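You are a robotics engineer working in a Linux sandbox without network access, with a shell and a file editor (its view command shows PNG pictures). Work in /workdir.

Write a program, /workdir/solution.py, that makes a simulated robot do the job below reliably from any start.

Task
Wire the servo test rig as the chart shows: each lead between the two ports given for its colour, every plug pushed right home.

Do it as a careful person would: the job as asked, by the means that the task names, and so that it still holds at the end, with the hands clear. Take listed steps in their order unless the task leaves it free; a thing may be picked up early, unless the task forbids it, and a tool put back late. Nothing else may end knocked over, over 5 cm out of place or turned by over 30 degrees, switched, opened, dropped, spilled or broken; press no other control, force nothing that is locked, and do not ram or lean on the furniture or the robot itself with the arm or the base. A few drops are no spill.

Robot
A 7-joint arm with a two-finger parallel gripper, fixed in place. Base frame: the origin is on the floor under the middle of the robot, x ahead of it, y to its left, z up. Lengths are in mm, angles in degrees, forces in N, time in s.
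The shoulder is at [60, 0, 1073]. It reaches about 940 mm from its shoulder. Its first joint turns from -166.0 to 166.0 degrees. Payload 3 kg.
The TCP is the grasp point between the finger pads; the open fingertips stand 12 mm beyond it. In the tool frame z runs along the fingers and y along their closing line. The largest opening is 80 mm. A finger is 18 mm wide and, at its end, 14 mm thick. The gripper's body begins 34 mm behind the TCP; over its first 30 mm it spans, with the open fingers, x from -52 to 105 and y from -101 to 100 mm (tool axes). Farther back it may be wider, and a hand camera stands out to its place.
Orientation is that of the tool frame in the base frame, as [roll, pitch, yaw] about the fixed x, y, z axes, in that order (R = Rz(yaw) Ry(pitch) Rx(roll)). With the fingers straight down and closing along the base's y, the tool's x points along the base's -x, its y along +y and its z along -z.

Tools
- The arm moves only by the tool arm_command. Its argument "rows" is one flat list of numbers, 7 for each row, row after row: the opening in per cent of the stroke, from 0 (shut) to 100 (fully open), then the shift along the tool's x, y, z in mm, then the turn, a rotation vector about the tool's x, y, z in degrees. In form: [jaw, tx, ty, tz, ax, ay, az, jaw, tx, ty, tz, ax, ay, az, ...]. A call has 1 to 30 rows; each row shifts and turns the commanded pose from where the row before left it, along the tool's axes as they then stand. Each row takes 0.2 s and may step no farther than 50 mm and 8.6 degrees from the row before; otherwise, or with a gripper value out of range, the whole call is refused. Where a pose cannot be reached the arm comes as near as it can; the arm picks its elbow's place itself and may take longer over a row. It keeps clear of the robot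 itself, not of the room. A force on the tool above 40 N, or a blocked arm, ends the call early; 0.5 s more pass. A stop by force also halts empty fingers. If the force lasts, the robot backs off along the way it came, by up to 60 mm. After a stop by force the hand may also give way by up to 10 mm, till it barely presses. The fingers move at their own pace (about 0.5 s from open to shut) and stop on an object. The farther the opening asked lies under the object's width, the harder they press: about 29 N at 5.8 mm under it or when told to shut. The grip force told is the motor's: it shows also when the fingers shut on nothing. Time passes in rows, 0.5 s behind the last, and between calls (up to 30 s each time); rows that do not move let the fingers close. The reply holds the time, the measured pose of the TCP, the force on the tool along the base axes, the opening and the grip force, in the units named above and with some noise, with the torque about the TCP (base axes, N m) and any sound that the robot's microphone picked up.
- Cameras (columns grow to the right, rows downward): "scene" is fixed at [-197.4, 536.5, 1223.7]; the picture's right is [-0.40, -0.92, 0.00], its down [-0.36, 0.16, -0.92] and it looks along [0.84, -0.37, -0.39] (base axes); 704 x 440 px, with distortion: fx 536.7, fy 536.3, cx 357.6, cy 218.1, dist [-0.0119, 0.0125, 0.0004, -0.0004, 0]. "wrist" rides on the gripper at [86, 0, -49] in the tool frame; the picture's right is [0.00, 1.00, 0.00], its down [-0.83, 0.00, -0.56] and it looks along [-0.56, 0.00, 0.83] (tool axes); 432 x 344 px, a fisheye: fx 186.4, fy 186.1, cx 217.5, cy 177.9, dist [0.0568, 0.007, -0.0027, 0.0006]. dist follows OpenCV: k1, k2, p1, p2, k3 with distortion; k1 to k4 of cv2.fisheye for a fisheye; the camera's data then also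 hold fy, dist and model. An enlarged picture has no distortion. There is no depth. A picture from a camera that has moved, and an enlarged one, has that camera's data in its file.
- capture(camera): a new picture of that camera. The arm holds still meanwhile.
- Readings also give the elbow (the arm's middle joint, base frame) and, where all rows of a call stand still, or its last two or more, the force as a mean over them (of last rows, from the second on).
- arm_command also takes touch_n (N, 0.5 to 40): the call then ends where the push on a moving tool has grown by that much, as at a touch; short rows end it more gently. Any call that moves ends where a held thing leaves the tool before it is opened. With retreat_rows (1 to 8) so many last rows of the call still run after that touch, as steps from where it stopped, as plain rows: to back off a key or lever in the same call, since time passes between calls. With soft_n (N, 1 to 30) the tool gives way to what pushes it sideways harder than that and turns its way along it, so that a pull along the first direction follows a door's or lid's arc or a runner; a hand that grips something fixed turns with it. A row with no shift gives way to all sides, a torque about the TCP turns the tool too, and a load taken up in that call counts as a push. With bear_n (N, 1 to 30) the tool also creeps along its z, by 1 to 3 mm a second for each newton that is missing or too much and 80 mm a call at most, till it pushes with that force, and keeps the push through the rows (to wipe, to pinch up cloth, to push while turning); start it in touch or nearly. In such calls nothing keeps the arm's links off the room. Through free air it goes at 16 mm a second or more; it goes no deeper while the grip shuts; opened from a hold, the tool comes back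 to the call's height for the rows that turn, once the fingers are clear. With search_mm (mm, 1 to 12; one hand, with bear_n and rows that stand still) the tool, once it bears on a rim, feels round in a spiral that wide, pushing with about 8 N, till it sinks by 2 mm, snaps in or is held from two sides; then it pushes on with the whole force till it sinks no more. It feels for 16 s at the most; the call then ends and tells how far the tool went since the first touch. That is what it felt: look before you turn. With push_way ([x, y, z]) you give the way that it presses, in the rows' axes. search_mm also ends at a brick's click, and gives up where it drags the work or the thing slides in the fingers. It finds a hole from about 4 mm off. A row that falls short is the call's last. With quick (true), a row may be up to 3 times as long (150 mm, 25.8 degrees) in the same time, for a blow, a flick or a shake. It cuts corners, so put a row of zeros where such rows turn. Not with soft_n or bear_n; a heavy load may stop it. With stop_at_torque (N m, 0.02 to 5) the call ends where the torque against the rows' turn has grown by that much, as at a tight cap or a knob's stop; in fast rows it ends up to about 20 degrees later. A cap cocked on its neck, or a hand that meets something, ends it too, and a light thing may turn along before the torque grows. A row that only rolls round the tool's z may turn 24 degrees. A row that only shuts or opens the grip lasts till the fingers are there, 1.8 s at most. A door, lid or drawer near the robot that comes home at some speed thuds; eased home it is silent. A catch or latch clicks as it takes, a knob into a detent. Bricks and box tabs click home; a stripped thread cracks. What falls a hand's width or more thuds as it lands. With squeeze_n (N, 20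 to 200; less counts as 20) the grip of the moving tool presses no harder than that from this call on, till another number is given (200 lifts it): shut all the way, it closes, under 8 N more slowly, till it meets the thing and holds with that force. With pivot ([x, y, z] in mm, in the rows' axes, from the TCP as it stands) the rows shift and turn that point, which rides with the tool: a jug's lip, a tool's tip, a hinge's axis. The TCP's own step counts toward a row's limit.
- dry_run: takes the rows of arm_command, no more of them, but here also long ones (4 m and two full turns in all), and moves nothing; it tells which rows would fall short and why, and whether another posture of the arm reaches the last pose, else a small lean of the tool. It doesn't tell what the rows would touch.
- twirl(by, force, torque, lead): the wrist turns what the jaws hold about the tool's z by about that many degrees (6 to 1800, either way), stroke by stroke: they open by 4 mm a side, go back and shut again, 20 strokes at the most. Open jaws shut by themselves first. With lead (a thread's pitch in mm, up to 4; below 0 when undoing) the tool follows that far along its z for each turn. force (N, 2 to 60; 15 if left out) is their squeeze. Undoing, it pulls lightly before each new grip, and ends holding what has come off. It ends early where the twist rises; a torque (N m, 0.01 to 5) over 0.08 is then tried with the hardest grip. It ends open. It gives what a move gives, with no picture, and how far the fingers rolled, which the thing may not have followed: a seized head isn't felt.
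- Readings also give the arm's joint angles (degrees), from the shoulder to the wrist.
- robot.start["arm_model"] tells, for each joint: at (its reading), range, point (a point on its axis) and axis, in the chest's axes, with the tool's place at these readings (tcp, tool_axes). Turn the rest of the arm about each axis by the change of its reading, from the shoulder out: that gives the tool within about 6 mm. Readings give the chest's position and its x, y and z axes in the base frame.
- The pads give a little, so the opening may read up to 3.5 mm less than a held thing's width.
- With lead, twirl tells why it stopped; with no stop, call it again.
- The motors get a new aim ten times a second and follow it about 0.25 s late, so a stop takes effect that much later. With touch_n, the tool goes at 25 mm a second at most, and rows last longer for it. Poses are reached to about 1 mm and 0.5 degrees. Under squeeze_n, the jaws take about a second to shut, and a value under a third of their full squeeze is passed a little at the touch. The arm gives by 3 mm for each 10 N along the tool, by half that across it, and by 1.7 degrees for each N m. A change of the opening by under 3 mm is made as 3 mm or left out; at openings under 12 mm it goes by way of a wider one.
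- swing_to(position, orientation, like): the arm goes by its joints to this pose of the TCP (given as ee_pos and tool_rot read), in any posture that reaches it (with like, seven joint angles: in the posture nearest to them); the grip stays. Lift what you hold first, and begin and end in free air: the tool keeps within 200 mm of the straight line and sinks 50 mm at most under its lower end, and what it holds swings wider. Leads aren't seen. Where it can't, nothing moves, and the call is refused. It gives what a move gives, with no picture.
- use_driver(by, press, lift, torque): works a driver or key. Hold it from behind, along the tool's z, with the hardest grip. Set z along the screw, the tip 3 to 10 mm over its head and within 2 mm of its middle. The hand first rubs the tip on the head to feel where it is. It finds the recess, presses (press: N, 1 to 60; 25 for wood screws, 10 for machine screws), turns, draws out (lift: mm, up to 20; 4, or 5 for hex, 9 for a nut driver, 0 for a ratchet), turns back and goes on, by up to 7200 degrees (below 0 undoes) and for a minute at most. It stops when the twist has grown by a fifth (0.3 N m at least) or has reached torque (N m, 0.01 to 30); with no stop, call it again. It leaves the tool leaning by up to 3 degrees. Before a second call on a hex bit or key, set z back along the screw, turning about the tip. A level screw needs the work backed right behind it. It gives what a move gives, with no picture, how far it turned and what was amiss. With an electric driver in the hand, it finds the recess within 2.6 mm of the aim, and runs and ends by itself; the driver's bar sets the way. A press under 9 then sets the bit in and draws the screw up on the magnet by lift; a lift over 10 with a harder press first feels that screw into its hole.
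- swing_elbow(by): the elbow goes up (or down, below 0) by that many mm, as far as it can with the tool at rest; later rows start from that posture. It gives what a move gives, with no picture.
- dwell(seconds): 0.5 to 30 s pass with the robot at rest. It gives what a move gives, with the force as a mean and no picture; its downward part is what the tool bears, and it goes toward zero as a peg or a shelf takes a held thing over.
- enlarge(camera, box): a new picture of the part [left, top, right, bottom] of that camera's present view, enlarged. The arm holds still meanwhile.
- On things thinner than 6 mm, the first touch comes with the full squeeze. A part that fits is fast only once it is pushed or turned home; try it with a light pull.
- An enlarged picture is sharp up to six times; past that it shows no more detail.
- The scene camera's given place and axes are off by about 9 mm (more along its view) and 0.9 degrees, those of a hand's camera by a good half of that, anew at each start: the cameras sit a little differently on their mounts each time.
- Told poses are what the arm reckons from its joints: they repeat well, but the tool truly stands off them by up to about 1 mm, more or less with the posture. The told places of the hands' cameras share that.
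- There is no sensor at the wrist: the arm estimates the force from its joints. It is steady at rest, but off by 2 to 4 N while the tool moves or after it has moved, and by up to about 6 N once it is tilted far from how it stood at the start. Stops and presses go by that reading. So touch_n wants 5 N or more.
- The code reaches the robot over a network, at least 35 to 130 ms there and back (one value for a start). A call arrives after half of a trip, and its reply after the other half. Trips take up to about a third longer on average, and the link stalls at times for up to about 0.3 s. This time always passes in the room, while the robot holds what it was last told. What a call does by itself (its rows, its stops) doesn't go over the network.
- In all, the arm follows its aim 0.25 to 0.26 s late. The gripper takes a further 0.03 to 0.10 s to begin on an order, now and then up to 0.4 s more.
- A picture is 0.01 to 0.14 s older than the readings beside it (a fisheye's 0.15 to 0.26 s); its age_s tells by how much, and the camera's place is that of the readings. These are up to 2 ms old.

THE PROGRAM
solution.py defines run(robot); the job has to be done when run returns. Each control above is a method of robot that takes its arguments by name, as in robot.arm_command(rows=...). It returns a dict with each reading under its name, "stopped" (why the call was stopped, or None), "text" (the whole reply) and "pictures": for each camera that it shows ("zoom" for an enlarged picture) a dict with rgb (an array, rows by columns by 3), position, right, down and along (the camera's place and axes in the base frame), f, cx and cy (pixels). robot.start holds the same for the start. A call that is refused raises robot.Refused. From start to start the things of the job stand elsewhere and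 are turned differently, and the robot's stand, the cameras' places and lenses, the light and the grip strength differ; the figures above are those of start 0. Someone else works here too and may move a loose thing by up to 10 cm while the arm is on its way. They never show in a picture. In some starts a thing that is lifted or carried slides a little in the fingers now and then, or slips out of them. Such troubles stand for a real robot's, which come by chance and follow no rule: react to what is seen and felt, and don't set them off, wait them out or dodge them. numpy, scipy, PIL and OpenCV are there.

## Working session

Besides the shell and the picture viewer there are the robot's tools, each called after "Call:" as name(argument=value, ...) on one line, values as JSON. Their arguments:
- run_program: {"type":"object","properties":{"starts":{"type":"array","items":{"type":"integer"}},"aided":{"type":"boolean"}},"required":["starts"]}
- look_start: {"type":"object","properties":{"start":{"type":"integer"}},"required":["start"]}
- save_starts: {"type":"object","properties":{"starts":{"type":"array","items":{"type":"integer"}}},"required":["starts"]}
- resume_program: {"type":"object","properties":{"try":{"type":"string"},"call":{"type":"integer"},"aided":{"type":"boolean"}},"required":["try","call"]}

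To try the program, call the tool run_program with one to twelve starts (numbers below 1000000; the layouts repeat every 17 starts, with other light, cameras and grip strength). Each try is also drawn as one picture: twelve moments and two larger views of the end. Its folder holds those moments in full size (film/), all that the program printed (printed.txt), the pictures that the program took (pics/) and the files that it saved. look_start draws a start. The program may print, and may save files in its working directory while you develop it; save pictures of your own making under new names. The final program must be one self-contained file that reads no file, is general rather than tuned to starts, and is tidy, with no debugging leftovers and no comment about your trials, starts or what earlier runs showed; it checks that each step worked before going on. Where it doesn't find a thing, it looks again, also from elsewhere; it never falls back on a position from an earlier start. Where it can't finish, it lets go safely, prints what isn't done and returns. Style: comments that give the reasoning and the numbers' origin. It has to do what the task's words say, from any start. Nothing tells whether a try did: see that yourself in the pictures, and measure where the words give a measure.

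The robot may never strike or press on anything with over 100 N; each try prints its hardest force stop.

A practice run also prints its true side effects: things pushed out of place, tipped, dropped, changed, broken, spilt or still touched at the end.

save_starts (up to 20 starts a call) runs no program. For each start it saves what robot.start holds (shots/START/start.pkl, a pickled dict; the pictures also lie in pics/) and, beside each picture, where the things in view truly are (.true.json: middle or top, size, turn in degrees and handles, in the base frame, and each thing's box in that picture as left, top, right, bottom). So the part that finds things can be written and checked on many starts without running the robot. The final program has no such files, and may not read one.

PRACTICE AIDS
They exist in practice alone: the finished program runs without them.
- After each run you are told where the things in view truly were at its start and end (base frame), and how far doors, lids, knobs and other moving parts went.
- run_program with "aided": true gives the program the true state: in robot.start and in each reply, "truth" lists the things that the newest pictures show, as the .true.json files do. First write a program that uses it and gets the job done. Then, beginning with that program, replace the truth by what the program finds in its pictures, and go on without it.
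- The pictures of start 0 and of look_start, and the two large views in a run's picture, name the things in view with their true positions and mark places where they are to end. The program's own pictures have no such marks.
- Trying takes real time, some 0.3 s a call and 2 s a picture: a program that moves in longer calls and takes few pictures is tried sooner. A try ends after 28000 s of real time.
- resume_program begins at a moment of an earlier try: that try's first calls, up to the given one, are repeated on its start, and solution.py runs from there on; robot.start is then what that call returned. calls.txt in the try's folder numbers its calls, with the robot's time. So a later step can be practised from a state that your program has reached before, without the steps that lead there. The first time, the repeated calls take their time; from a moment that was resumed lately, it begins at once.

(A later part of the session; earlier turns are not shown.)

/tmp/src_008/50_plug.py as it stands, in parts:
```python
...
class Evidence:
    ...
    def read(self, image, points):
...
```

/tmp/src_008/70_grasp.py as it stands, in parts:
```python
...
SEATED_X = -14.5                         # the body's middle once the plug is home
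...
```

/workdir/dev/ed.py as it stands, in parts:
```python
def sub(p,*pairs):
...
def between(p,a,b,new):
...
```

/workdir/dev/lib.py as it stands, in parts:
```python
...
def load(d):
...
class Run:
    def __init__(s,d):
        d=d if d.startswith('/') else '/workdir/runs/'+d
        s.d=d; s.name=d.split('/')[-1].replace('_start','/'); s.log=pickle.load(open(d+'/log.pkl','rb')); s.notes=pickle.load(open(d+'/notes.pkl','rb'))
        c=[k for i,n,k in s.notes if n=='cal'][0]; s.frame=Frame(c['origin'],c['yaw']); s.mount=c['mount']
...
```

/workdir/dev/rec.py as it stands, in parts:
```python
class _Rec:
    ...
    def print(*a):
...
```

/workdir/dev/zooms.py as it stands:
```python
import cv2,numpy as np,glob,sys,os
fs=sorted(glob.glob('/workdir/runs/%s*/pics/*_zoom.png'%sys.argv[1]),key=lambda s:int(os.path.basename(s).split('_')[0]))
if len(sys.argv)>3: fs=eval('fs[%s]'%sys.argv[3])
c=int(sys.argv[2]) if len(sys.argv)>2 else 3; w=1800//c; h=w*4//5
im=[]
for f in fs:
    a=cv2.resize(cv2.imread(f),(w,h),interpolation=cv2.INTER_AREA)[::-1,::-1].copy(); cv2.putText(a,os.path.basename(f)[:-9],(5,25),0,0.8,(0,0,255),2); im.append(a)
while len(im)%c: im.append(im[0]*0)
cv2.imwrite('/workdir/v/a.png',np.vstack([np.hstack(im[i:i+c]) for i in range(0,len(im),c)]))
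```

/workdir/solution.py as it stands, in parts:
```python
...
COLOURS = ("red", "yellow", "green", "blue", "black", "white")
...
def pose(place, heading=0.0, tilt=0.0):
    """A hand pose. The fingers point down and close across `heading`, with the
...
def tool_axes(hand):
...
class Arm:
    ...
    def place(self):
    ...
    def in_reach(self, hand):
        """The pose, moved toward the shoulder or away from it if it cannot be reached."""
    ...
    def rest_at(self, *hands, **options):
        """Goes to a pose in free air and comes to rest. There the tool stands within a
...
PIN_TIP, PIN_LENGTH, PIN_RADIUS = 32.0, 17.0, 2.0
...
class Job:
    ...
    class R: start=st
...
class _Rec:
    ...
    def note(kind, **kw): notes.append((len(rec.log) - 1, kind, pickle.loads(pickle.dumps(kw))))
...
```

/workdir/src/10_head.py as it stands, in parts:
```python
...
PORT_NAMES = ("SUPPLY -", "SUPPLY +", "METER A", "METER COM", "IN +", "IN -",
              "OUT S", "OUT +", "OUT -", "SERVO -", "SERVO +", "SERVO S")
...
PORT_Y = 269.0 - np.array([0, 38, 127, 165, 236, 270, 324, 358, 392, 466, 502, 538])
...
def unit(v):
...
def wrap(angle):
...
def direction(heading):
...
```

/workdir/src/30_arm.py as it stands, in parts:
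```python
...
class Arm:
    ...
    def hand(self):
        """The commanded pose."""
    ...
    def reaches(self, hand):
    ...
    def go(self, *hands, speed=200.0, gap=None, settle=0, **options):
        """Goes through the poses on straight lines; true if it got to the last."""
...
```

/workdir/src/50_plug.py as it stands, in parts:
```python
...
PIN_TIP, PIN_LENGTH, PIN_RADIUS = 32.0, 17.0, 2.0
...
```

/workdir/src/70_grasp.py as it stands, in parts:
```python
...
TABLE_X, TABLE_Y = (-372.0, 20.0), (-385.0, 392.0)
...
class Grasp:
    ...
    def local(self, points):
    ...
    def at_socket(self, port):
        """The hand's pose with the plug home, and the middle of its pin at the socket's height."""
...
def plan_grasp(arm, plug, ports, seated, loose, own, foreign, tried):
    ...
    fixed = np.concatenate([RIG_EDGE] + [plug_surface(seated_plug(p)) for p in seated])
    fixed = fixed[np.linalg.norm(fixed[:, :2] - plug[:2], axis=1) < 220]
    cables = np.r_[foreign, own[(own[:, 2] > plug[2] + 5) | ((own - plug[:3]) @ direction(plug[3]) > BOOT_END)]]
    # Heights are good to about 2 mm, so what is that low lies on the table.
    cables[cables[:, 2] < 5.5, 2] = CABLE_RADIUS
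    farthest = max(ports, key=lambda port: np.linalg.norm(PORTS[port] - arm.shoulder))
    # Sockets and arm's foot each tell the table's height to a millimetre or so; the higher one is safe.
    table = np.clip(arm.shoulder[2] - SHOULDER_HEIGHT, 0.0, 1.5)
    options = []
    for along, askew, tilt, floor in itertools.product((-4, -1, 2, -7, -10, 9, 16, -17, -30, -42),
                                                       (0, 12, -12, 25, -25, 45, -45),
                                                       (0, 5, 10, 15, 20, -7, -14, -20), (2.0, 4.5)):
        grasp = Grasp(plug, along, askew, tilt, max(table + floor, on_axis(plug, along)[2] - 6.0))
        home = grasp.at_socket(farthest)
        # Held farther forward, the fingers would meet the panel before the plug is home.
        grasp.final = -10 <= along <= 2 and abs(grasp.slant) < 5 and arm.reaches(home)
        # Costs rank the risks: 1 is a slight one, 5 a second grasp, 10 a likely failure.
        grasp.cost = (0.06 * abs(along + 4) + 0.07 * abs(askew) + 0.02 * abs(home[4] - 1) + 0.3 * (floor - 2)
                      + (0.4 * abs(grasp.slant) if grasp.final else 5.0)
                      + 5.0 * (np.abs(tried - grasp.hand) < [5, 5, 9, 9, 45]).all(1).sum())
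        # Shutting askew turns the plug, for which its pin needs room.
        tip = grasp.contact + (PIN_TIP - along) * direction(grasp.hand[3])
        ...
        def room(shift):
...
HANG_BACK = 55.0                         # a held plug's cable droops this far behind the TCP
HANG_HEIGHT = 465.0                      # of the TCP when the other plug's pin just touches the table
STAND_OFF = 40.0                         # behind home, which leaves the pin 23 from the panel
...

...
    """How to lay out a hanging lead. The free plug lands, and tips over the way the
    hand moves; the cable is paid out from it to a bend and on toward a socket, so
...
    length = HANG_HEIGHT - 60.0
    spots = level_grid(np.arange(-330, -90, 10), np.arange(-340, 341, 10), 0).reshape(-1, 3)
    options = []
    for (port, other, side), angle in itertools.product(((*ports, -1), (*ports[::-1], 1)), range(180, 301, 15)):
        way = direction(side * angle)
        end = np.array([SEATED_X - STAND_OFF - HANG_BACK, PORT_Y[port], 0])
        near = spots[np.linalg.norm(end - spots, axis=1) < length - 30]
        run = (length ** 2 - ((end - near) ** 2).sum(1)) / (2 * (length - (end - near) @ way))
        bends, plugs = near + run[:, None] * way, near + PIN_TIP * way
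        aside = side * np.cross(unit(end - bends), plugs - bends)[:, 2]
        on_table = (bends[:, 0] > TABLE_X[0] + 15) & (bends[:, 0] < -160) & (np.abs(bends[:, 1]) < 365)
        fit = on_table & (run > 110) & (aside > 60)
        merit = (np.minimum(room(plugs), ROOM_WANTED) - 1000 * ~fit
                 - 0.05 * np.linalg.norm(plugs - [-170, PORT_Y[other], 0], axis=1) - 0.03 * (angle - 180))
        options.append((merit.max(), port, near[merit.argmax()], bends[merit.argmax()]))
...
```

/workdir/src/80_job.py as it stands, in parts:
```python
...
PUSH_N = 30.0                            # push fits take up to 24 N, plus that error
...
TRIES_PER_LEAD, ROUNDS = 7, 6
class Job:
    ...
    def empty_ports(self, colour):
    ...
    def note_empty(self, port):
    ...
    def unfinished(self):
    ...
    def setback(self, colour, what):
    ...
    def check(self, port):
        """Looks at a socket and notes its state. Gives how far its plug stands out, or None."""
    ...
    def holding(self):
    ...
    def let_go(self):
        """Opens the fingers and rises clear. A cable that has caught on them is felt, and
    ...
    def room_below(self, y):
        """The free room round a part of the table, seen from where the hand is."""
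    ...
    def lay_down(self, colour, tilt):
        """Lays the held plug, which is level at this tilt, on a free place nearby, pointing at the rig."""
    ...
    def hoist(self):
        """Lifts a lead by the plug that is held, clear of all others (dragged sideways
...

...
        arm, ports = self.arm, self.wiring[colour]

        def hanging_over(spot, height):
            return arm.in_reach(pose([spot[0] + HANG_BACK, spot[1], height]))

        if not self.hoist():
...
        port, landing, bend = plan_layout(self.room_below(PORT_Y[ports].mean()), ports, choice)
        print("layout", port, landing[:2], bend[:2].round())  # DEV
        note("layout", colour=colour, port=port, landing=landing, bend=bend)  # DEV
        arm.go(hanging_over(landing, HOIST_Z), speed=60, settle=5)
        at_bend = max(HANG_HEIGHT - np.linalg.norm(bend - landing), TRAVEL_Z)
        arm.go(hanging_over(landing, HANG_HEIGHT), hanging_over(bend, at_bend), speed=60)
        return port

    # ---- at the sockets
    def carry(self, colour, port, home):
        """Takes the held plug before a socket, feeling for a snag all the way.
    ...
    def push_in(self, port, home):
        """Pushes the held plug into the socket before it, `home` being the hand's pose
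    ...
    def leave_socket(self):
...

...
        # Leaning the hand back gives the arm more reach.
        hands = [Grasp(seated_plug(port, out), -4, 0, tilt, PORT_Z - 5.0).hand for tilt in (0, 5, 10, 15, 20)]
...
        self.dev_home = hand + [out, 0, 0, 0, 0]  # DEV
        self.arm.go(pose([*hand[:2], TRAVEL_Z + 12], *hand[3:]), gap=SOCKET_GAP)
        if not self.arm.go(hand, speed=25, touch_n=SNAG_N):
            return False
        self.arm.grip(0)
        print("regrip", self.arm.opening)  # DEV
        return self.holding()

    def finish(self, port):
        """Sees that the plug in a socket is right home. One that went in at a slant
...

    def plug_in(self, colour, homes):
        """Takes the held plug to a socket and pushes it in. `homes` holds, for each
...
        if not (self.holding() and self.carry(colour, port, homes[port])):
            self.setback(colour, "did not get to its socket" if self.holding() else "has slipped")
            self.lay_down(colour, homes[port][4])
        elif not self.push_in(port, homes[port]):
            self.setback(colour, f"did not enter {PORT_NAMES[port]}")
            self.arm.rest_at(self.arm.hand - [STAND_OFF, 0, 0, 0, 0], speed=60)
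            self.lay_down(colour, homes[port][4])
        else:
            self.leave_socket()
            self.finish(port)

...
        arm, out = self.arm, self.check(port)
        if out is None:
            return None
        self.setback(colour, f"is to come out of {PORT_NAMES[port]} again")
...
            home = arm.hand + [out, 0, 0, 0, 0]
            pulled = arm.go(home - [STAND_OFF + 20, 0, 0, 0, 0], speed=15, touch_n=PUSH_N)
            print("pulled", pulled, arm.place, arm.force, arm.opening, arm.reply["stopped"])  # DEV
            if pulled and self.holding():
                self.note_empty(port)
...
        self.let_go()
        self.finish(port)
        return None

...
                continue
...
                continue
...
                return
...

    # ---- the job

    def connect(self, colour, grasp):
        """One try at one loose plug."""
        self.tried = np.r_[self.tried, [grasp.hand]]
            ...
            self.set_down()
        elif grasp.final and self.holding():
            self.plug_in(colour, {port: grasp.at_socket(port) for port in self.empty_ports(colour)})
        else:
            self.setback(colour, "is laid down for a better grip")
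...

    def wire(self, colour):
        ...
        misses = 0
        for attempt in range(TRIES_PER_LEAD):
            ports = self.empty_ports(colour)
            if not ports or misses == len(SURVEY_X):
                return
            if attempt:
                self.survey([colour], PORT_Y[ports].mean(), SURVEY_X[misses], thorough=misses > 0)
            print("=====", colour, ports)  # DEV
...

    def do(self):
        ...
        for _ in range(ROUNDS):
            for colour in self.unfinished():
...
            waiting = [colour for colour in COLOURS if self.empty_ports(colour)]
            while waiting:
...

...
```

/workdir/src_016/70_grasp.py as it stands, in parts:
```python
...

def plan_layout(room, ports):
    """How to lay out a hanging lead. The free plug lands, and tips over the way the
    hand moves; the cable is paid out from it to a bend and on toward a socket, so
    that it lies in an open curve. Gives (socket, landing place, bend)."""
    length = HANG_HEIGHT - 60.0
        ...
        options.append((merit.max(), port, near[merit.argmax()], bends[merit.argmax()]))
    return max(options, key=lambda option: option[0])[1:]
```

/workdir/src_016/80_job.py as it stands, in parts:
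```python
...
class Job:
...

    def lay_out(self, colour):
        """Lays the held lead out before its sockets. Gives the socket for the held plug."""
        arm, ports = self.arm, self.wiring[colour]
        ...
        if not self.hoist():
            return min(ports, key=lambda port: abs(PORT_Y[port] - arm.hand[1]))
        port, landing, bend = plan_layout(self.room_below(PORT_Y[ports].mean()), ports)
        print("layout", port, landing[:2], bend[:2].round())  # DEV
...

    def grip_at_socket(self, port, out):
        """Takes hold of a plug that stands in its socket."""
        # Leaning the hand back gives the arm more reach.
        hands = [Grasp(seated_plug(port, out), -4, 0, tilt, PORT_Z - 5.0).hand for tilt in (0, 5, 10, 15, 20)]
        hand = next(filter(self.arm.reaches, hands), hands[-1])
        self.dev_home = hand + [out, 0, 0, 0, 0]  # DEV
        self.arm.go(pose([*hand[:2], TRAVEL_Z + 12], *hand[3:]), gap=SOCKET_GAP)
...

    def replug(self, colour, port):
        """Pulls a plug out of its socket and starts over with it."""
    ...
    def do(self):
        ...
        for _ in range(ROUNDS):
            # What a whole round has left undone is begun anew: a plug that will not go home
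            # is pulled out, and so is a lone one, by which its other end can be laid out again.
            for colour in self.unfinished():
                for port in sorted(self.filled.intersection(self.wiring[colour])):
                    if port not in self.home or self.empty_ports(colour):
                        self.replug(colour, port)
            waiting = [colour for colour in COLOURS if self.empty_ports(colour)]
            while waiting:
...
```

View /workdir/v/a.png

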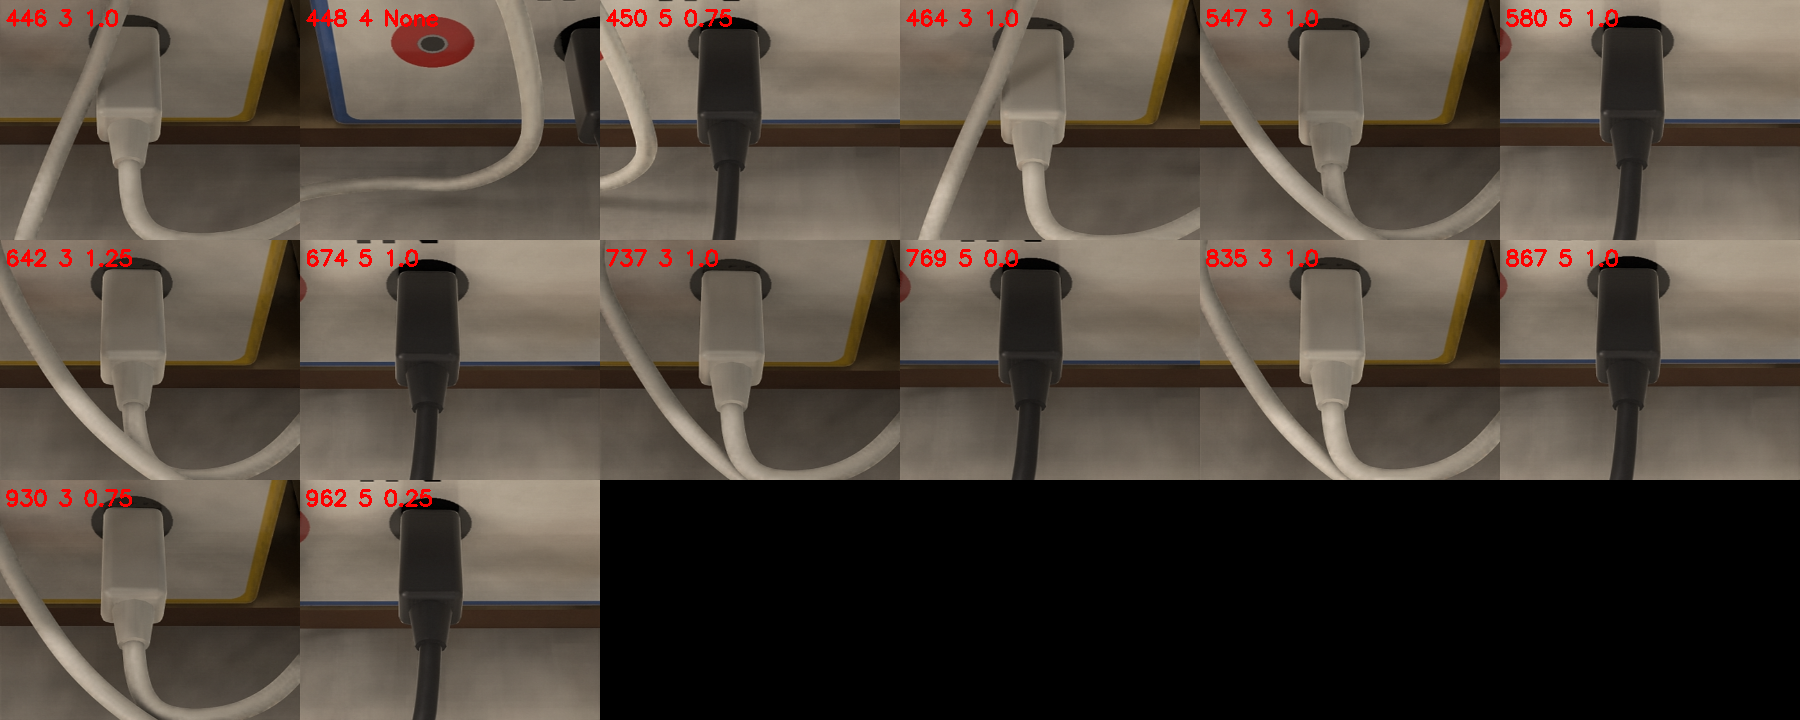

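```bash
cd /workdir; grep -n "twist the hand\|rolled by more\|def replug\|def start_over" src/*.py; python3 - <<'E'
import sys; sys.path.insert(0,'dev')
from ed import *
sub('70_grasp.py',('def plan_layout(room, ports):','def plan_layout(room, ports, choice):'),
('''    that it lies in an open curve. Gives (socket, landing place, bend)."""''',
 '''    that it lies in an open curve. Gives (socket out of `choice`, landing place, bend)."""'''),
('''    return max(options, key=lambda option: option[0])[1:]''',
 '''    return max((option for option in options if option[1] in choice), key=lambda option: option[0])[1:]'''))
sub('80_job.py',
('''    def lay_out(self, colour):
        """Lays the held lead out before its sockets. Gives the socket for the held plug."""''',
'''    def lay_out(self, colour, choice):
        """Lays the held lead out before its sockets. Gives the one out of `choice` for the held plug."""'''),
('return min(ports, key=lambda port: abs(PORT_Y[port] - arm.hand[1]))','return min(choice, key=lambda port: abs(PORT_Y[port] - arm.hand[1]))'),
('plan_layout(self.room_below(PORT_Y[ports].mean()), ports)','plan_layout(self.room_below(PORT_Y[ports].mean()), ports, choice)'),
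('''    def grip_at_socket(self, port, out):
        """Takes hold of a plug that stands in its socket."""''',
'''    def grip_at_socket(self, port, out, aside=0.0):
        """Takes hold of a plug that stands in its socket, so that it can also be brought `aside`."""'''),
('''        hand = next(filter(self.arm.reaches, hands), hands[-1])
''','''        hand = next((h for h in hands if self.arm.reaches(h) and self.arm.reaches(h + [0, aside, 0, 0, 0])), hands[-1])
'''),
('''`homes` holds, for each
        empty socket of its lead, the hand's pose with the plug home there."""
        port = next(iter(homes)) if len(homes) == 1 else self.lay_out(colour)
''','''`homes` holds, for each
        socket that it may go to, the hand's pose with the plug home there."""
        port = self.lay_out(colour, homes) if len(self.empty_ports(colour)) == 2 else next(iter(homes))
'''),
('''            # What a whole round has left undone is begun anew: a plug that will not go home
            # is pulled out, and so is a lone one, by which its other end can be laid out again.
            for colour in self.unfinished():
                for port in sorted(self.filled.intersection(self.wiring[colour])):
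                    if port not in self.home or self.empty_ports(colour):
                        self.replug(colour, port)
''','''            for colour in self.unfinished():
                self.start_over(colour)
'''))
between('80_job.py','    def replug(self, colour, port):','    # ---- the job','''    def unplug(self, colour, port, aside):
        """Pulls a plug out of its socket. Gives the hand's pose with that plug home
        in the socket so far `aside`, or None if it is not in the fingers."""
        arm, out = self.arm, self.check(port)
        if out is None:
            return None
        self.setback(colour, f"is to come out of {PORT_NAMES[port]} again")
        if self.grip_at_socket(port, out, aside):
            home = arm.hand + [out, 0, 0, 0, 0]
            pulled = arm.go(home - [STAND_OFF + 20, 0, 0, 0, 0], speed=15, touch_n=PUSH_N)
            print("pulled", pulled, arm.place, arm.force, arm.opening, arm.reply["stopped"])  # DEV
            if pulled and self.holding():
                self.note_empty(port)
                return home + [0, aside, 0, 0, 0]
        self.let_go()
        self.finish(port)
        return None

    def start_over(self, colour):
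        """Begins a lead anew, the other way round: a cable that curls one way can throw a
        loop across its other socket, and would do so again. Of two plugs, the one that is
        not home is laid down first; by the last, the lead is lifted and laid out."""
        ports = sorted(self.wiring[colour], key=lambda port: port in self.home)
        for port, other in (ports, ports[::-1]):
            if port not in self.filled or colour not in self.unfinished():
                continue
            home = self.unplug(colour, port, PORT_Y[other] - PORT_Y[port])
            if home is None:
                continue
            if other not in self.filled:
                self.plug_in(colour, {other: home})
                return
            self.lay_down(colour, home[4])

''')
E
python3 dev/resume2.py '
job.filled={1,2,3,4,8,9}; job.snapped={1,2,3,8,9}; job.home={1,2,3,8,9}
job.start_over("white")
job.survey(["white"], 70)
job.wire("white")
print(job.home)
for c,h,t in (([-200,70,250],0,10),([-200,190,200],-30,15)):
    job.look_from(arm.viewpoint(c,h,t))
    arm.zoom(level_grid([-130,40],[-40,180],60))
' 030_start51007 51007
```

```text
src/30_arm.py:137:                # A press can leave the hand rolled by more than one row may undo.
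src/80_job.py:306:            # With the pin well in, more searching would only twist the hand round it.
src/80_job.py:359:    def replug(self, colour, port):
```

Call:
resume_program(try="030_start51007", call=230)

```text
start 51007: the program ran to its end; ended at 796 s after 91 calls; force stops 0; side effects: none; picture: runs/035_start51007/film.png
truly, at the start (base frame, mm): green test lead middle [433.0, 177.0, 742.0]; green test plug middle [556.0, 227.0, 746.0], turned -78.0 degrees; green test plug middle [566.0, 182.0, 746.0], turned -78.0 degrees; red test lead middle [346.0, 97.0, 742.0]; red test plug middle [476.0, 85.0, 746.0], turned -105.0 degrees; red test plug middle [464.0, 41.0, 746.0], turned -105.0 degrees; yellow test lead middle [368.0, -19.0, 742.0]; yellow test plug middle [501.0, -4.0, 746.0], turned -93.0 degrees; yellow test plug middle [498.0, -49.0, 746.0], turned -93.0 degrees; black test lead middle [375.0, -193.0, 742.0]; black test plug middle [490.0, -131.0, 746.0], turned -72.0 degrees; black test plug middle [504.0, -175.0, 746.0], turned -72.0 degrees; white test lead middle [494.0, -184.0, 745.0]; white test plug middle [584.0, -92.0, 746.0], turned -93.0 degrees; white test plug middle [581.0, -138.0, 746.0], turned -93.0 degrees; blue test lead middle [428.0, -465.0, 741.0]
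truly, at the end (base frame, mm): green test lead middle [490.0, -241.0, 758.0]; green test plug middle [611.0, -285.0, 783.0], turned -90.0 degrees; green test plug middle [610.0, -211.0, 783.0], turned -90.0 degrees; red test lead middle [494.0, 93.0, 759.0]; red test plug middle [610.0, 54.0, 783.0], turned -90.0 degrees; red test plug middle [610.0, 143.0, 783.0], turned -90.0 degrees; yellow test lead middle [368.0, -19.0, 742.0]; yellow test plug middle [501.0, -4.0, 746.0], turned -93.0 degrees; yellow test plug middle [498.0, -49.0, 746.0], turned -93.0 degrees; black test lead middle [373.0, -197.0, 743.0]; black test plug middle [489.0, -129.0, 746.0], turned -70.0 degrees; black test plug middle [503.0, -194.0, 747.0], turned -73.0 degrees; white test lead middle [543.0, -93.0, 766.0]; white test plug middle [610.0, 16.0, 783.0], turned -90.0 degrees; white test plug middle [610.0, -55.0, 783.0], turned -90.0 degrees; blue test lead middle [428.0, -465.0, 741.0]
                                                                                                                                                                                                                                                                                                                                                                                                                                                                                                                                                                                                                                                                                                                                                                                                                                                                                                                                                                                                                                                                                                                                                                                                                                                                                                                                                                                                                                                                  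                                                                                                                                                                                                                                                                                                                                                                                                                                                                                                                                                                                                                                                                                                                                                                                                                                                                                                                                                                                                                                                                                                                                .
```

```bash
cd /workdir; cat runs/035_start51007/printed.txt | cut -c1-200; python3 dev/zooms.py 035 6
```

```text
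[2 578s] out 4 3.75
[2 578s] 578 s: a white plug is to come out of IN + again.
[5 582s] regrip 11.2
[6 587s] pulled True [-78.7  33.   49.8] [ 1.8 -0.8 -0.4] 11.2 None
[10 602s] laid [-245.  -15.   70.   -0.    0.] None
[15 619s] out 3 1.0
[15 619s] 619 s: a white plug is to come out of METER COM again.
[18 624s] regrip 11.2
[19 628s] pulled True [-79.4 103.9  50.2] [-0.3  0.4  0.2] 11.2 None
[22 649s] layout 4 [-140.  250.] [-273.  250.]
[27 680s] entered -2.0 [-19.   -1.4   1.4] [-1.7  0.3 -0.8] True
[28 686s] search [-0.8  0.8  0.3] [-11.5   0.4  -0.3] snap stopped in row 10: it sank and bears again, or is held from two sides; the commanded pose is now the measured one
[32 690s] out 4 1.0
[34 692s] survey white [(array([-147.,  167.,   32.]), 0.86), (array([ -36.,   24., -168.]), 0.38), (array([-170.,  171., -144.]), 0.38), (array([-139.,   62.,  -24.]), 0.37)]
[34 692s] ===== white [3]
[40 700s] close [('red', array([-147. ,  180.7,    7.9,  -27.2,    1.9,    2.1]), 0.31), ('black', array([-158.5,  173.4,    6.2,   51.5,   -1.2,   -0.4]), 0.3), ('white', array([-147.5,  164.9,    9.
[40 700s] grasp -10 0 [-156.  160.   17.   32.    0.] cost 9.2  back 22 True
[46 711s] close []
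[52 719s] close [('white', array([-147.5,  164.8,   11.2,   31.3,    9.8,    3.5]), 0.61)]
[58 727s] close [('white', array([-147.4,  164.9,   10.2,   31.8,    6.9,  -14.7]), 0.65)]
[58 727s] grasp -4 0 [-152.  162.   17.   32.   10.] cost 11.0  back 22 True
[64 738s] close [('yellow', array([-127.1,   38.3,    5.9,   -3.1,    0.9,   -0.4]), 0.84), ('yellow', array([-124.7,   84.3,    5.9,   -2.9,    0.7,   -0.4]), 0.83)]
[67 745s] down [-0.4 -0.2  0. ] [0.1 0.2 0.3] None
[68 746s] shut 11.2 23.4 [-0.1  0.2  0.3]
[69 750s] lifted True 11.2 [-0.4  0.7 -2.3]
[72 761s] entered 5.5 [-11.5   0.5  -1.7] [-9.7  2.5 -2.8] False
[73 764s] bear [-5.9  0.6 -1.6] [-25.8   1.5   3.4] None None
[74 772s] search [-4.4  1.7 -0.7] [-10.6   0.1  -0.1] None stopped in row 10: it sank and bears again, or is held from two sides; the commanded pose is now the measured one
[75 775s] bear [-2.6  1.5 -1.6] [-26.7   0.6   7.4] None None
[79 779s] out 3 7.0
[82 784s] regrip 11.4
[83 787s] bear [ 0.1  0.6 -0.8] [-24.1   2.3   6.7] snap None
[87 792s] out 3 1.0
[87 792s] {1, 2, 3, 4, 8, 9}
real 241 s, cpu 21 s, pictures 28
                                                                                                                                                                                                        
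```

View /workdir/v/a.png

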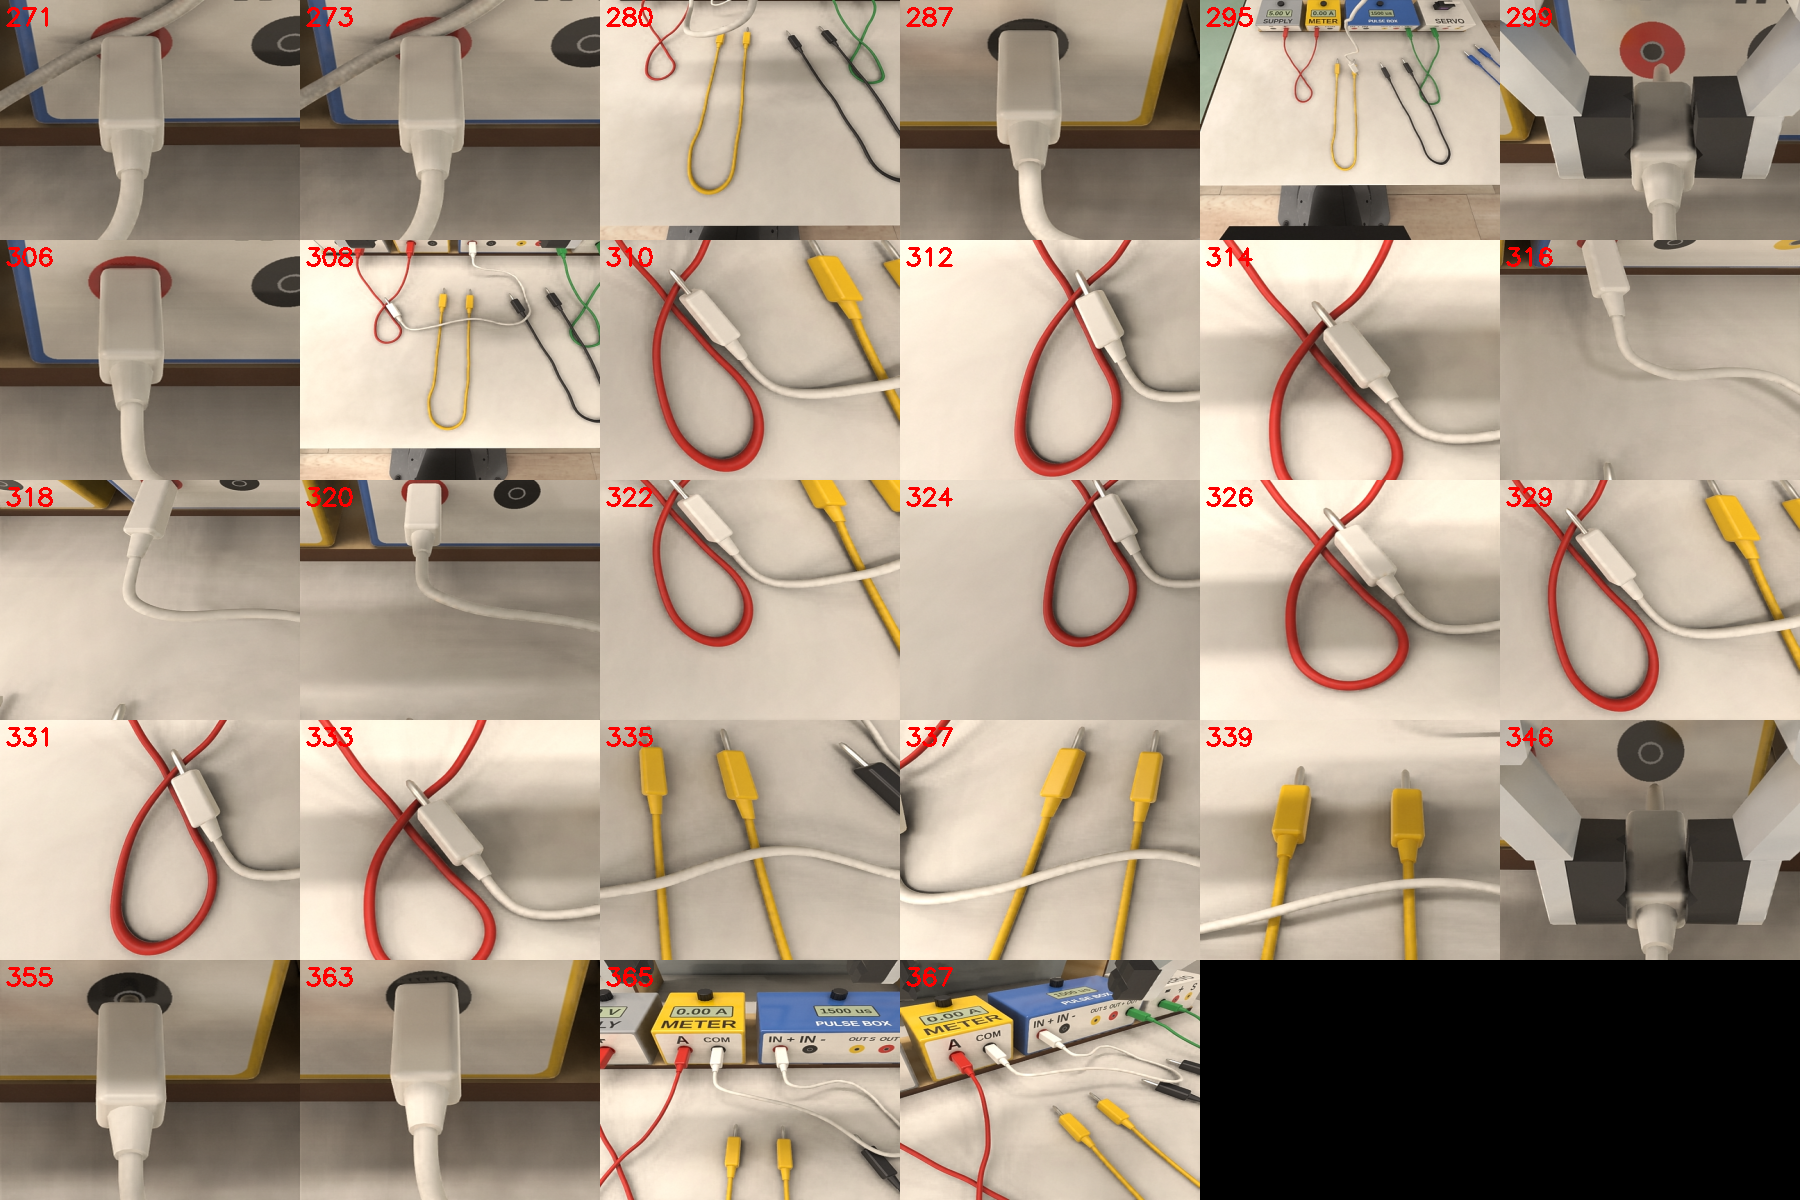

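```bash
cd /workdir/dev; cat > t.py <<'E'
import pickle,glob,numpy as np
from scipy.spatial.transform import Rotation as R
n=0;seqs=[]
for d in sorted(glob.glob('/workdir/runs/0[12]*/log.pkl')):
    log=pickle.load(open(d,'rb')); seq=None; last=None
    for name,kw,r in log:
        if 'bear_n' in kw:
            if seq is None: seq=[]; r0=last; n+=1
            tw=np.degrees((R.from_euler('xyz',r0['tool_rot'],True).inv()*R.from_euler('xyz',r['tool_rot'],True)).magnitude())
            way=R.from_euler('xyz',last['tool_rot'],True).apply(kw['push_way'])
            seq.append(('S' if 'search_mm' in kw else 'b')+'%.0f/%.0f'%((np.array(r['ee_pos'])-r0['ee_pos'])@way,tw)+('!' if 'snap' in str(r.get('heard')) else ''))
        elif seq is not None:
            if len(seq)>2 or not seq[-1].endswith('!'): print(d.split('/')[-2],' '.join(seq))
            seq=None
        if 'tool_rot' in r: last=r
print(n)
E
python3 t.py | tail -50
```

```text
014_start12 S2/1 b3/1 S8/2!
015_start19 S-0/0
015_start21 S13/1 b13/1 S17/2!
015_start22 S0/0 b4/1 S4/0 b4/0
015_start27 S0/0
015_start28 S13/1 b13/1 S17/2!
015_start28 b3/1 S3/1 b8/2!
015_start28 S9/0 b30/0 S30/2 b30/2
015_start32 S11/1 b11/2 S16/3!
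016_start31 S6/2 b6/3 S7/6 b7/7
016_start41 S6/2 b7/2 S12/5!
016_start41 S1/1 b2/1 S9/4!
016_start45 S31/7 b32/8 S31/9 b32/9
016_start49 S6/3 b6/3 S19/10!
016_start49 S8/2 b8/3 S13/4 b19/5!
029_start3053 S2/1 b3/2 S8/2!
029_start3064 S10/2 b10/2 S11/3 b11/3
029_start3118 S5/1 b6/2 S6/2 b8/3
029_start3118 b1/1 S0/1
029_start3118 b1/1 S0/0
029_start3118 b1/1 S1/1
029_start3118 b0/1 S0/2
029_start3118 b0/1 S0/2
029_start3118 b0/0 S0/2
029_start3118 b1/1 S0/3
029_start3118 b1/1 S1/2
029_start3118 b0/1 S1/1
029_start3118 b0/1 S1/3
418
```

```bash
cd /workdir/dev; cat > t.py <<'E'
from lib import *
import re
rows=[]
for d in sorted(glob.glob('/workdir/runs/0[12]*/notes.pkl')):
    if int(d.split('/')[-2][:3])<14: continue
    N=pickle.load(open(d,'rb')); txt=open(d.replace('notes.pkl','printed.txt')).read().split('\n')
    sv=[(int(m[1]),m[2],eval(m[3].replace('array','np.array'))) for l in txt for m in [re.match(r'\[(\d+) \d+s\] survey (\w+) (.*)',l)] if m]
    log=None
    for k,(i,n,kw) in enumerate(N):
        if n!='layout': continue
        c=kw['colour']; s=[x for x in sv if x[0]<i and x[1]==c]
        if not s or len(s[-1][2])<2: continue
        ins=[w for j,m,w in N[:k] if m=='inspect' and w['colour']==c and j>s[-1][0] and w['grasp']]
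        if not ins: continue
        w=min(ins,key=lambda w:w['grasp']['cost']); p=w['plug']
        two=[f[0] for f in s[-1][2][:2]]; q=max(two,key=lambda f:np.linalg.norm(f[:2]-p[:2]))
        side=(q[:2]-p[:2])@direction(p[3]+90)[:2]
        if not 30<abs(side)<100 or len(w['port'])<2: continue
        natural=(side>0)==(kw['port']==max(w['port']))
        nxt=[]
        for j,m,w2 in N[k+1:]:
            if m=='inspect' and w2['colour']==c and w2['grasp']: nxt.append(w2)
            if m=='held' and nxt: break
            if m=='layout': break
        if not nxt: continue
        b=min(nxt,key=lambda w:w['grasp']['cost'])
        plan=kw['landing']+PIN_TIP*unit(kw['bend']-kw['landing'])
        rows.append((natural,np.linalg.norm(b['plug'][:2]-plan[:2]),b['grasp']['cost'],abs(wrap(b['plug'][3])),abs(b['plug'][4]),not b['grasp']['final']))
R=np.array(rows,float)
for nat in (1,0):
    r=R[R[:,0]==nat]; print(nat,len(r),'miss',np.percentile(r[:,1],[50,75,90]),'cost',np.percentile(r[:,2],[50,75,90]),(r[:,2]>4).mean().round(2),'head',np.percentile(r[:,3],[50,90]),'pitch',np.percentile(r[:,4],[50,90]),'nonfinal',r[:,5].mean().round(2))
E
python3 t.py
```

```text
1 89 miss [30.8 41.5 47.7] cost [0.  0.  0.8] 0.0 head [57.2 69.2] pitch [0.7 1.5] nonfinal 0.0
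0 88 miss [ 40.2  56.6 101.1] cost [0.  0.8 2. ] 0.02 head [72.5 96.8] pitch [0.7 2.9] nonfinal 0.0
```

```bash
cd /workdir/dev; cat > t2.py <<'E'
from lib import *
import re
rows=[];sides=[]
for d in sorted(glob.glob('/workdir/runs/0[12]*/notes.pkl')):
    if int(d.split('/')[-2][:3])<14: continue
    N=pickle.load(open(d,'rb')); txt=open(d.replace('notes.pkl','printed.txt')).read().split('\n')
    sv=[(int(m[1]),m[2],eval(m[3].replace('array','np.array'))) for l in txt for m in [re.match(r'\[(\d+) \d+s\] survey (\w+) (.*)',l)] if m]
    for k,(i,n,kw) in enumerate(N):
        if n!='layout' or N[k-1][1]!='room': continue
        c=kw['colour']; s=[x for x in sv if x[0]<i and x[1]==c]
        if not s or len(s[-1][2])<2: continue
        ins=[w for j,m,w in N[:k] if m=='inspect' and w['colour']==c and j>s[-1][0] and w['grasp']]
        if not ins: continue
        w=min(ins,key=lambda w:w['grasp']['cost']); p=w['plug']
        two=[f[0] for f in s[-1][2][:2]]; q=max(two,key=lambda f:np.linalg.norm(f[:2]-p[:2]))
        side=(q[:2]-p[:2])@direction(p[3]+90)[:2]; sides.append(side)
        if len(w['port'])<2: continue
        ports=sorted(w['port']); nat=ports[int(side>0)]
        rm=N[k-1][2]['room']; room=lambda points: ndimage.map_coordinates(rm, (points[:, :2] - [TABLE_X[0], TABLE_Y[0]]).T / 2, order=1)
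        o=[]
        for ch in ([nat],ports):
            pt,l,b=plan_layout(room,ports,ch); o+=[min(room(np.array([l+PIN_TIP*unit(b-l)]))[0],55), np.linalg.norm(l-[-170,PORT_Y[sum(ports)-pt],0]), b[0]]
        rows.append(o)
R=np.array(rows); print(len(R)); print(np.percentile(R,[0,2,5,10,25,50,75,90,100],axis=0)); print(np.sort(np.abs(sides)).round())
E
python3 t2.py
```

```text
194
[[  50.     7.  -356.8   53.8    7.  -356.7]
 [  54.7   20.2 -355.6   54.7   13.3 -353.7]
 [  54.9   21.5 -351.3   54.8   21.8 -347.1]
 [  55.    29.  -347.3   55.    27.1 -327.6]
 [  55.    30.7 -322.6   55.    30.1 -322.1]
 [  55.    35.5 -312.9   55.    32.  -310.5]
 [  55.    63.6 -285.5   55.    45.1 -274.2]
 [  55.    98.2 -260.1   55.    63.8 -252.3]
 [  55.   211.7 -180.    55.   134.5 -239.1]]
[  1.   3.  10.  15.  15.  17.  19.  23.  31.  35.  35.  37.  38.  39.  39.  40.  40.  40.  40.  40.  41.  41.  41.  42.  42.  42.  43.  43.  43.  43.  43.  44.  44.
  44.  44.  44.  44.  45.  45.  45.  45.  45.  45.  45.  45.  45.  45.  45.  45.  45.  45.  45.  45.  45.  45.  45.  45.  45.  45.  45.  45.  45.  45.  45.  45.  45.
  45.  45.  45.  46.  46.  46.  46.  46.  46.  46.  46.  46.  46.  46.  46.  46.  46.  46.  46.  46.  46.  46.  46.  46.  46.  46.  46.  46.  46.  46.  46.  46.  46.
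  46.  46.  46.  46.  46.  46.  46.  46.  46.  46.  46.  46.  46.  46.  46.  46.  46.  46.  46.  46.  46.  46.  46.  46.  46.  46.  46.  46.  46.  46.  46.  46.  46.
  46.  46.  46.  46.  46.  46.  47.  47.  47.  47.  47.  47.  47.  47.  47.  47.  47.  47.  47.  47.  47.  47.  47.  47.  47.  47.  47.  47.  47.  47.  47.  47.  47.
  47.  47.  47.  48.  48.  48.  48.  49.  50.  51.  51.  52.  52.  53.  54.  57.  62.  66.  69.  71.  73.  74. 107. 124. 133. 136. 144. 148. 162. 207. 451.]
```

```bash
cd /workdir; tail -12 src/45_chart.py; python3 - <<'E'
import sys; sys.path.insert(0,'dev')
from ed import *
sub('70_grasp.py',('def plan_layout(room, ports, choice):','def plan_layout(room, port, other):'),
('''    """How to lay out a hanging lead. The free plug lands, and tips over the way the
    hand moves; the cable is paid out from it to a bend and on toward a socket, so
    that it lies in an open curve. Gives (socket out of `choice`, landing place, bend)."""
    length = HANG_HEIGHT - 60.0
''',
 '''    """How to lay out a hanging lead. The free plug lands near its socket, `other`, and tips
    over the way the hand moves; the cable is paid out from it to a bend and on toward
    `port`, so that it lies in an open curve. Gives the landing place and the bend."""
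    length, side = HANG_HEIGHT - 60.0, np.sign(PORT_Y[other] - PORT_Y[port])
'''),
('''    options = []
    for (port, other, side), angle in itertools.product(((*ports, -1), (*ports[::-1], 1)), range(180, 301, 15)):
        way = direction(side * angle)
        end = np.array([SEATED_X - STAND_OFF - HANG_BACK, PORT_Y[port], 0])
        near = spots[np.linalg.norm(end - spots, axis=1) < length - 30]
''','''    end = np.array([SEATED_X - STAND_OFF - HANG_BACK, PORT_Y[port], 0])
    near = spots[np.linalg.norm(end - spots, axis=1) < length - 30]
    options = []
    for angle in range(180, 301, 15):
        way = direction(side * angle)
'''),
('options.append((merit.max(), port, near','options.append((merit.max(), near'),
('''max((option for option in options if option[1] in choice), key''','max(options, key'))
between('80_job.py','    def lay_out(self','        print("layout"','''    def lay_out(self, port, other):
        """Lays the hanging lead out before its sockets, `port` being the one for the held plug."""
        arm = self.arm

        def hanging_over(spot, height):
            return arm.in_reach(pose([spot[0] + HANG_BACK, spot[1], height]))

        landing, bend = plan_layout(self.room_below(PORT_Y[[port, other]].mean()), port, other)
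''')
sub('80_job.py',
('note("layout", colour=colour,','note("layout", colour=[c for c in COLOURS if port in self.wiring[c]][0],'),
('''hanging_over(bend, at_bend), speed=60)
        return port
''','''hanging_over(bend, at_bend), speed=60)
'''),
('''            # With the pin well in, more searching would only twist the hand round it.
            if not before + 1.5 < arm.place[0] < mouth + 0.65 * PIN_LENGTH:
                break
''','''            # Where the pin binds, each search turns the hand farther round it, and toward the rig.
            turned = np.degrees(Rotation.from_matrix(tool_axes(home).T @ arm.axes).magnitude())
            if arm.place[0] < before + 1.5 or turned > 5.0:
                break
'''),
('self.plug_in(colour, {other: home})','self.plug_in(colour, other, home)'),
('''        """Begins a lead anew, the other way round: a cable that curls one way can throw a
        loop across its other socket, and would do so again. Of two plugs, the one that is
        not home is laid down first; by the last, the lead is lifted and laid out."""''',
'''        """Begins a lead anew, the other way round, or a loop that fell across a socket would
        fall there again. Of two plugs, the one that is not home is pulled and laid down
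        first; by the last, the lead is lifted and laid out."""'''),
('''            self.plug_in(colour, {port: grasp.at_socket(port) for port in self.empty_ports(colour)})
''','''            # A cable keeps the bend that it has lain in, so the right plug is to go right.
            # With its ends crossed, the lead would twist up into a loop.
            is_right = sum(grasp.local(plug[:3])[1] for plug, _ in self.lying[colour][:2]) > 0
            port = (max if is_right else min)(self.empty_ports(colour))
            self.plug_in(colour, port, grasp.at_socket(port))
'''))
between('80_job.py','    def plug_in(self','    def unplug(','''    def plug_in(self, colour, port, home):
        """Takes the held plug to a socket and pushes it in, `home` being the hand's pose
        at the end. If the lead's other end is loose too, it is laid out on the way."""
        others = [other for other in self.empty_ports(colour) if other != port]
        if others and self.hoist():
            self.lay_out(port, *others)
        if not (self.holding() and self.carry(colour, port, home)):
            self.setback(colour, "did not get to its socket" if self.holding() else "has slipped")
            self.lay_down(colour, home[4])
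        elif not self.push_in(port, home):
            self.setback(colour, f"did not enter {PORT_NAMES[port]}")
            self.arm.rest_at(self.arm.hand - [STAND_OFF, 0, 0, 0, 0], speed=60)
            self.lay_down(colour, home[4])
        else:
            self.leave_socket()
            self.finish(port)

''')
sub('80_job.py',('''        for attempt in range(TRIES_PER_LEAD):
            ports = self.empty_ports(colour)
''','''        for attempt in range(TRIES_PER_LEAD):
            # A plug that will not go home is best seen to before other leads hang over this one.
            if colour in self.unfinished() and not self.empty_ports(colour):
                self.start_over(colour)
            ports = self.empty_ports(colour)
'''),
('so the right plug is to go right.','so its right-hand plug is to go right.'))
E
cat fin.sh mk.sh; sh mk.sh; python3 -m pyflakes solution.py 2>&1 | head; sed -n '/def lay_out/,/def press/p' src/80_job.py
```

```text
                colour = line_colour(view, port)
                if colour:
                    votes[port, COLOURS.index(colour)] += 1
        # Each colour has two ends. So if a second look leaves one lead in doubt, it gets the sockets left over.
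        lines = linear_sum_assignment(np.repeat(votes, 2, axis=1), maximize=True)[1] // 2
        doubtful = {line for line, count in zip(lines, votes) if count[line] <= count.sum() / 2}
        print("chart", lines, doubtful)  # DEV
        if len(doubtful) <= min(look, 1):
            return {colour: np.flatnonzero(lines == i).tolist() for i, colour in enumerate(COLOURS)}
    raise GiveUp("the chart could not be read")


cd /workdir; cat src/*.py | grep -v '# DEV$' > solution.py; python3 -c "import solution"
cd /workdir; cat src/*.py dev/rec.py > solution.py; python3 -c "import solution"
python3.13: No module named pyflakes
    def lay_out(self, port, other):
        """Lays the hanging lead out before its sockets, `port` being the one for the held plug."""
        arm = self.arm

        def hanging_over(spot, height):
            return arm.in_reach(pose([spot[0] + HANG_BACK, spot[1], height]))

        landing, bend = plan_layout(self.room_below(PORT_Y[[port, other]].mean()), port, other)
        print("layout", port, landing[:2], bend[:2].round())  # DEV
        note("layout", colour=[c for c in COLOURS if port in self.wiring[c]][0], port=port, landing=landing, bend=bend)  # DEV
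        arm.go(hanging_over(landing, HOIST_Z), speed=60, settle=5)
        at_bend = max(HANG_HEIGHT - np.linalg.norm(bend - landing), TRAVEL_Z)
        arm.go(hanging_over(landing, HANG_HEIGHT), hanging_over(bend, at_bend), speed=60)

    # ---- at the sockets

    def carry(self, colour, port, home):
        """Takes the held plug before a socket, feeling for a snag all the way.
        True if it is still in the fingers there, and of the right colour."""
        arm, start, end = self.arm, self.arm.hand, home - [STAND_OFF, 0, 0, 0, 0]
        way = (pose([min(start[0], -110.0), *start[1:3]], *start[3:]), pose([-110.0, end[1], TRAVEL_Z], *end[3:]),
               pose([*end[:2], TRAVEL_Z - 10], *end[3:]), end)
        if not (arm.go(*way, speed=100, settle=2, touch_n=SNAG_N) and self.holding()):
            print("carry failed", arm.place, arm.force, arm.opening, arm.reply["stopped"])  # DEV
            return False
        plug = seated_plug(port, STAND_OFF)
        view = arm.zoom(plug[:3] + 28 * np.r_[np.eye(3), -np.eye(3)])
        note("held", colour=colour, plug=plug, expected=plug + [*(arm.place - arm.hand[:3]), 0, 0, 0])  # DEV
        return any(colour_of(view, seated_plug(port, STAND_OFF + slid)) == colour for slid in (0, 10))

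    def press(self, port, **options):
```

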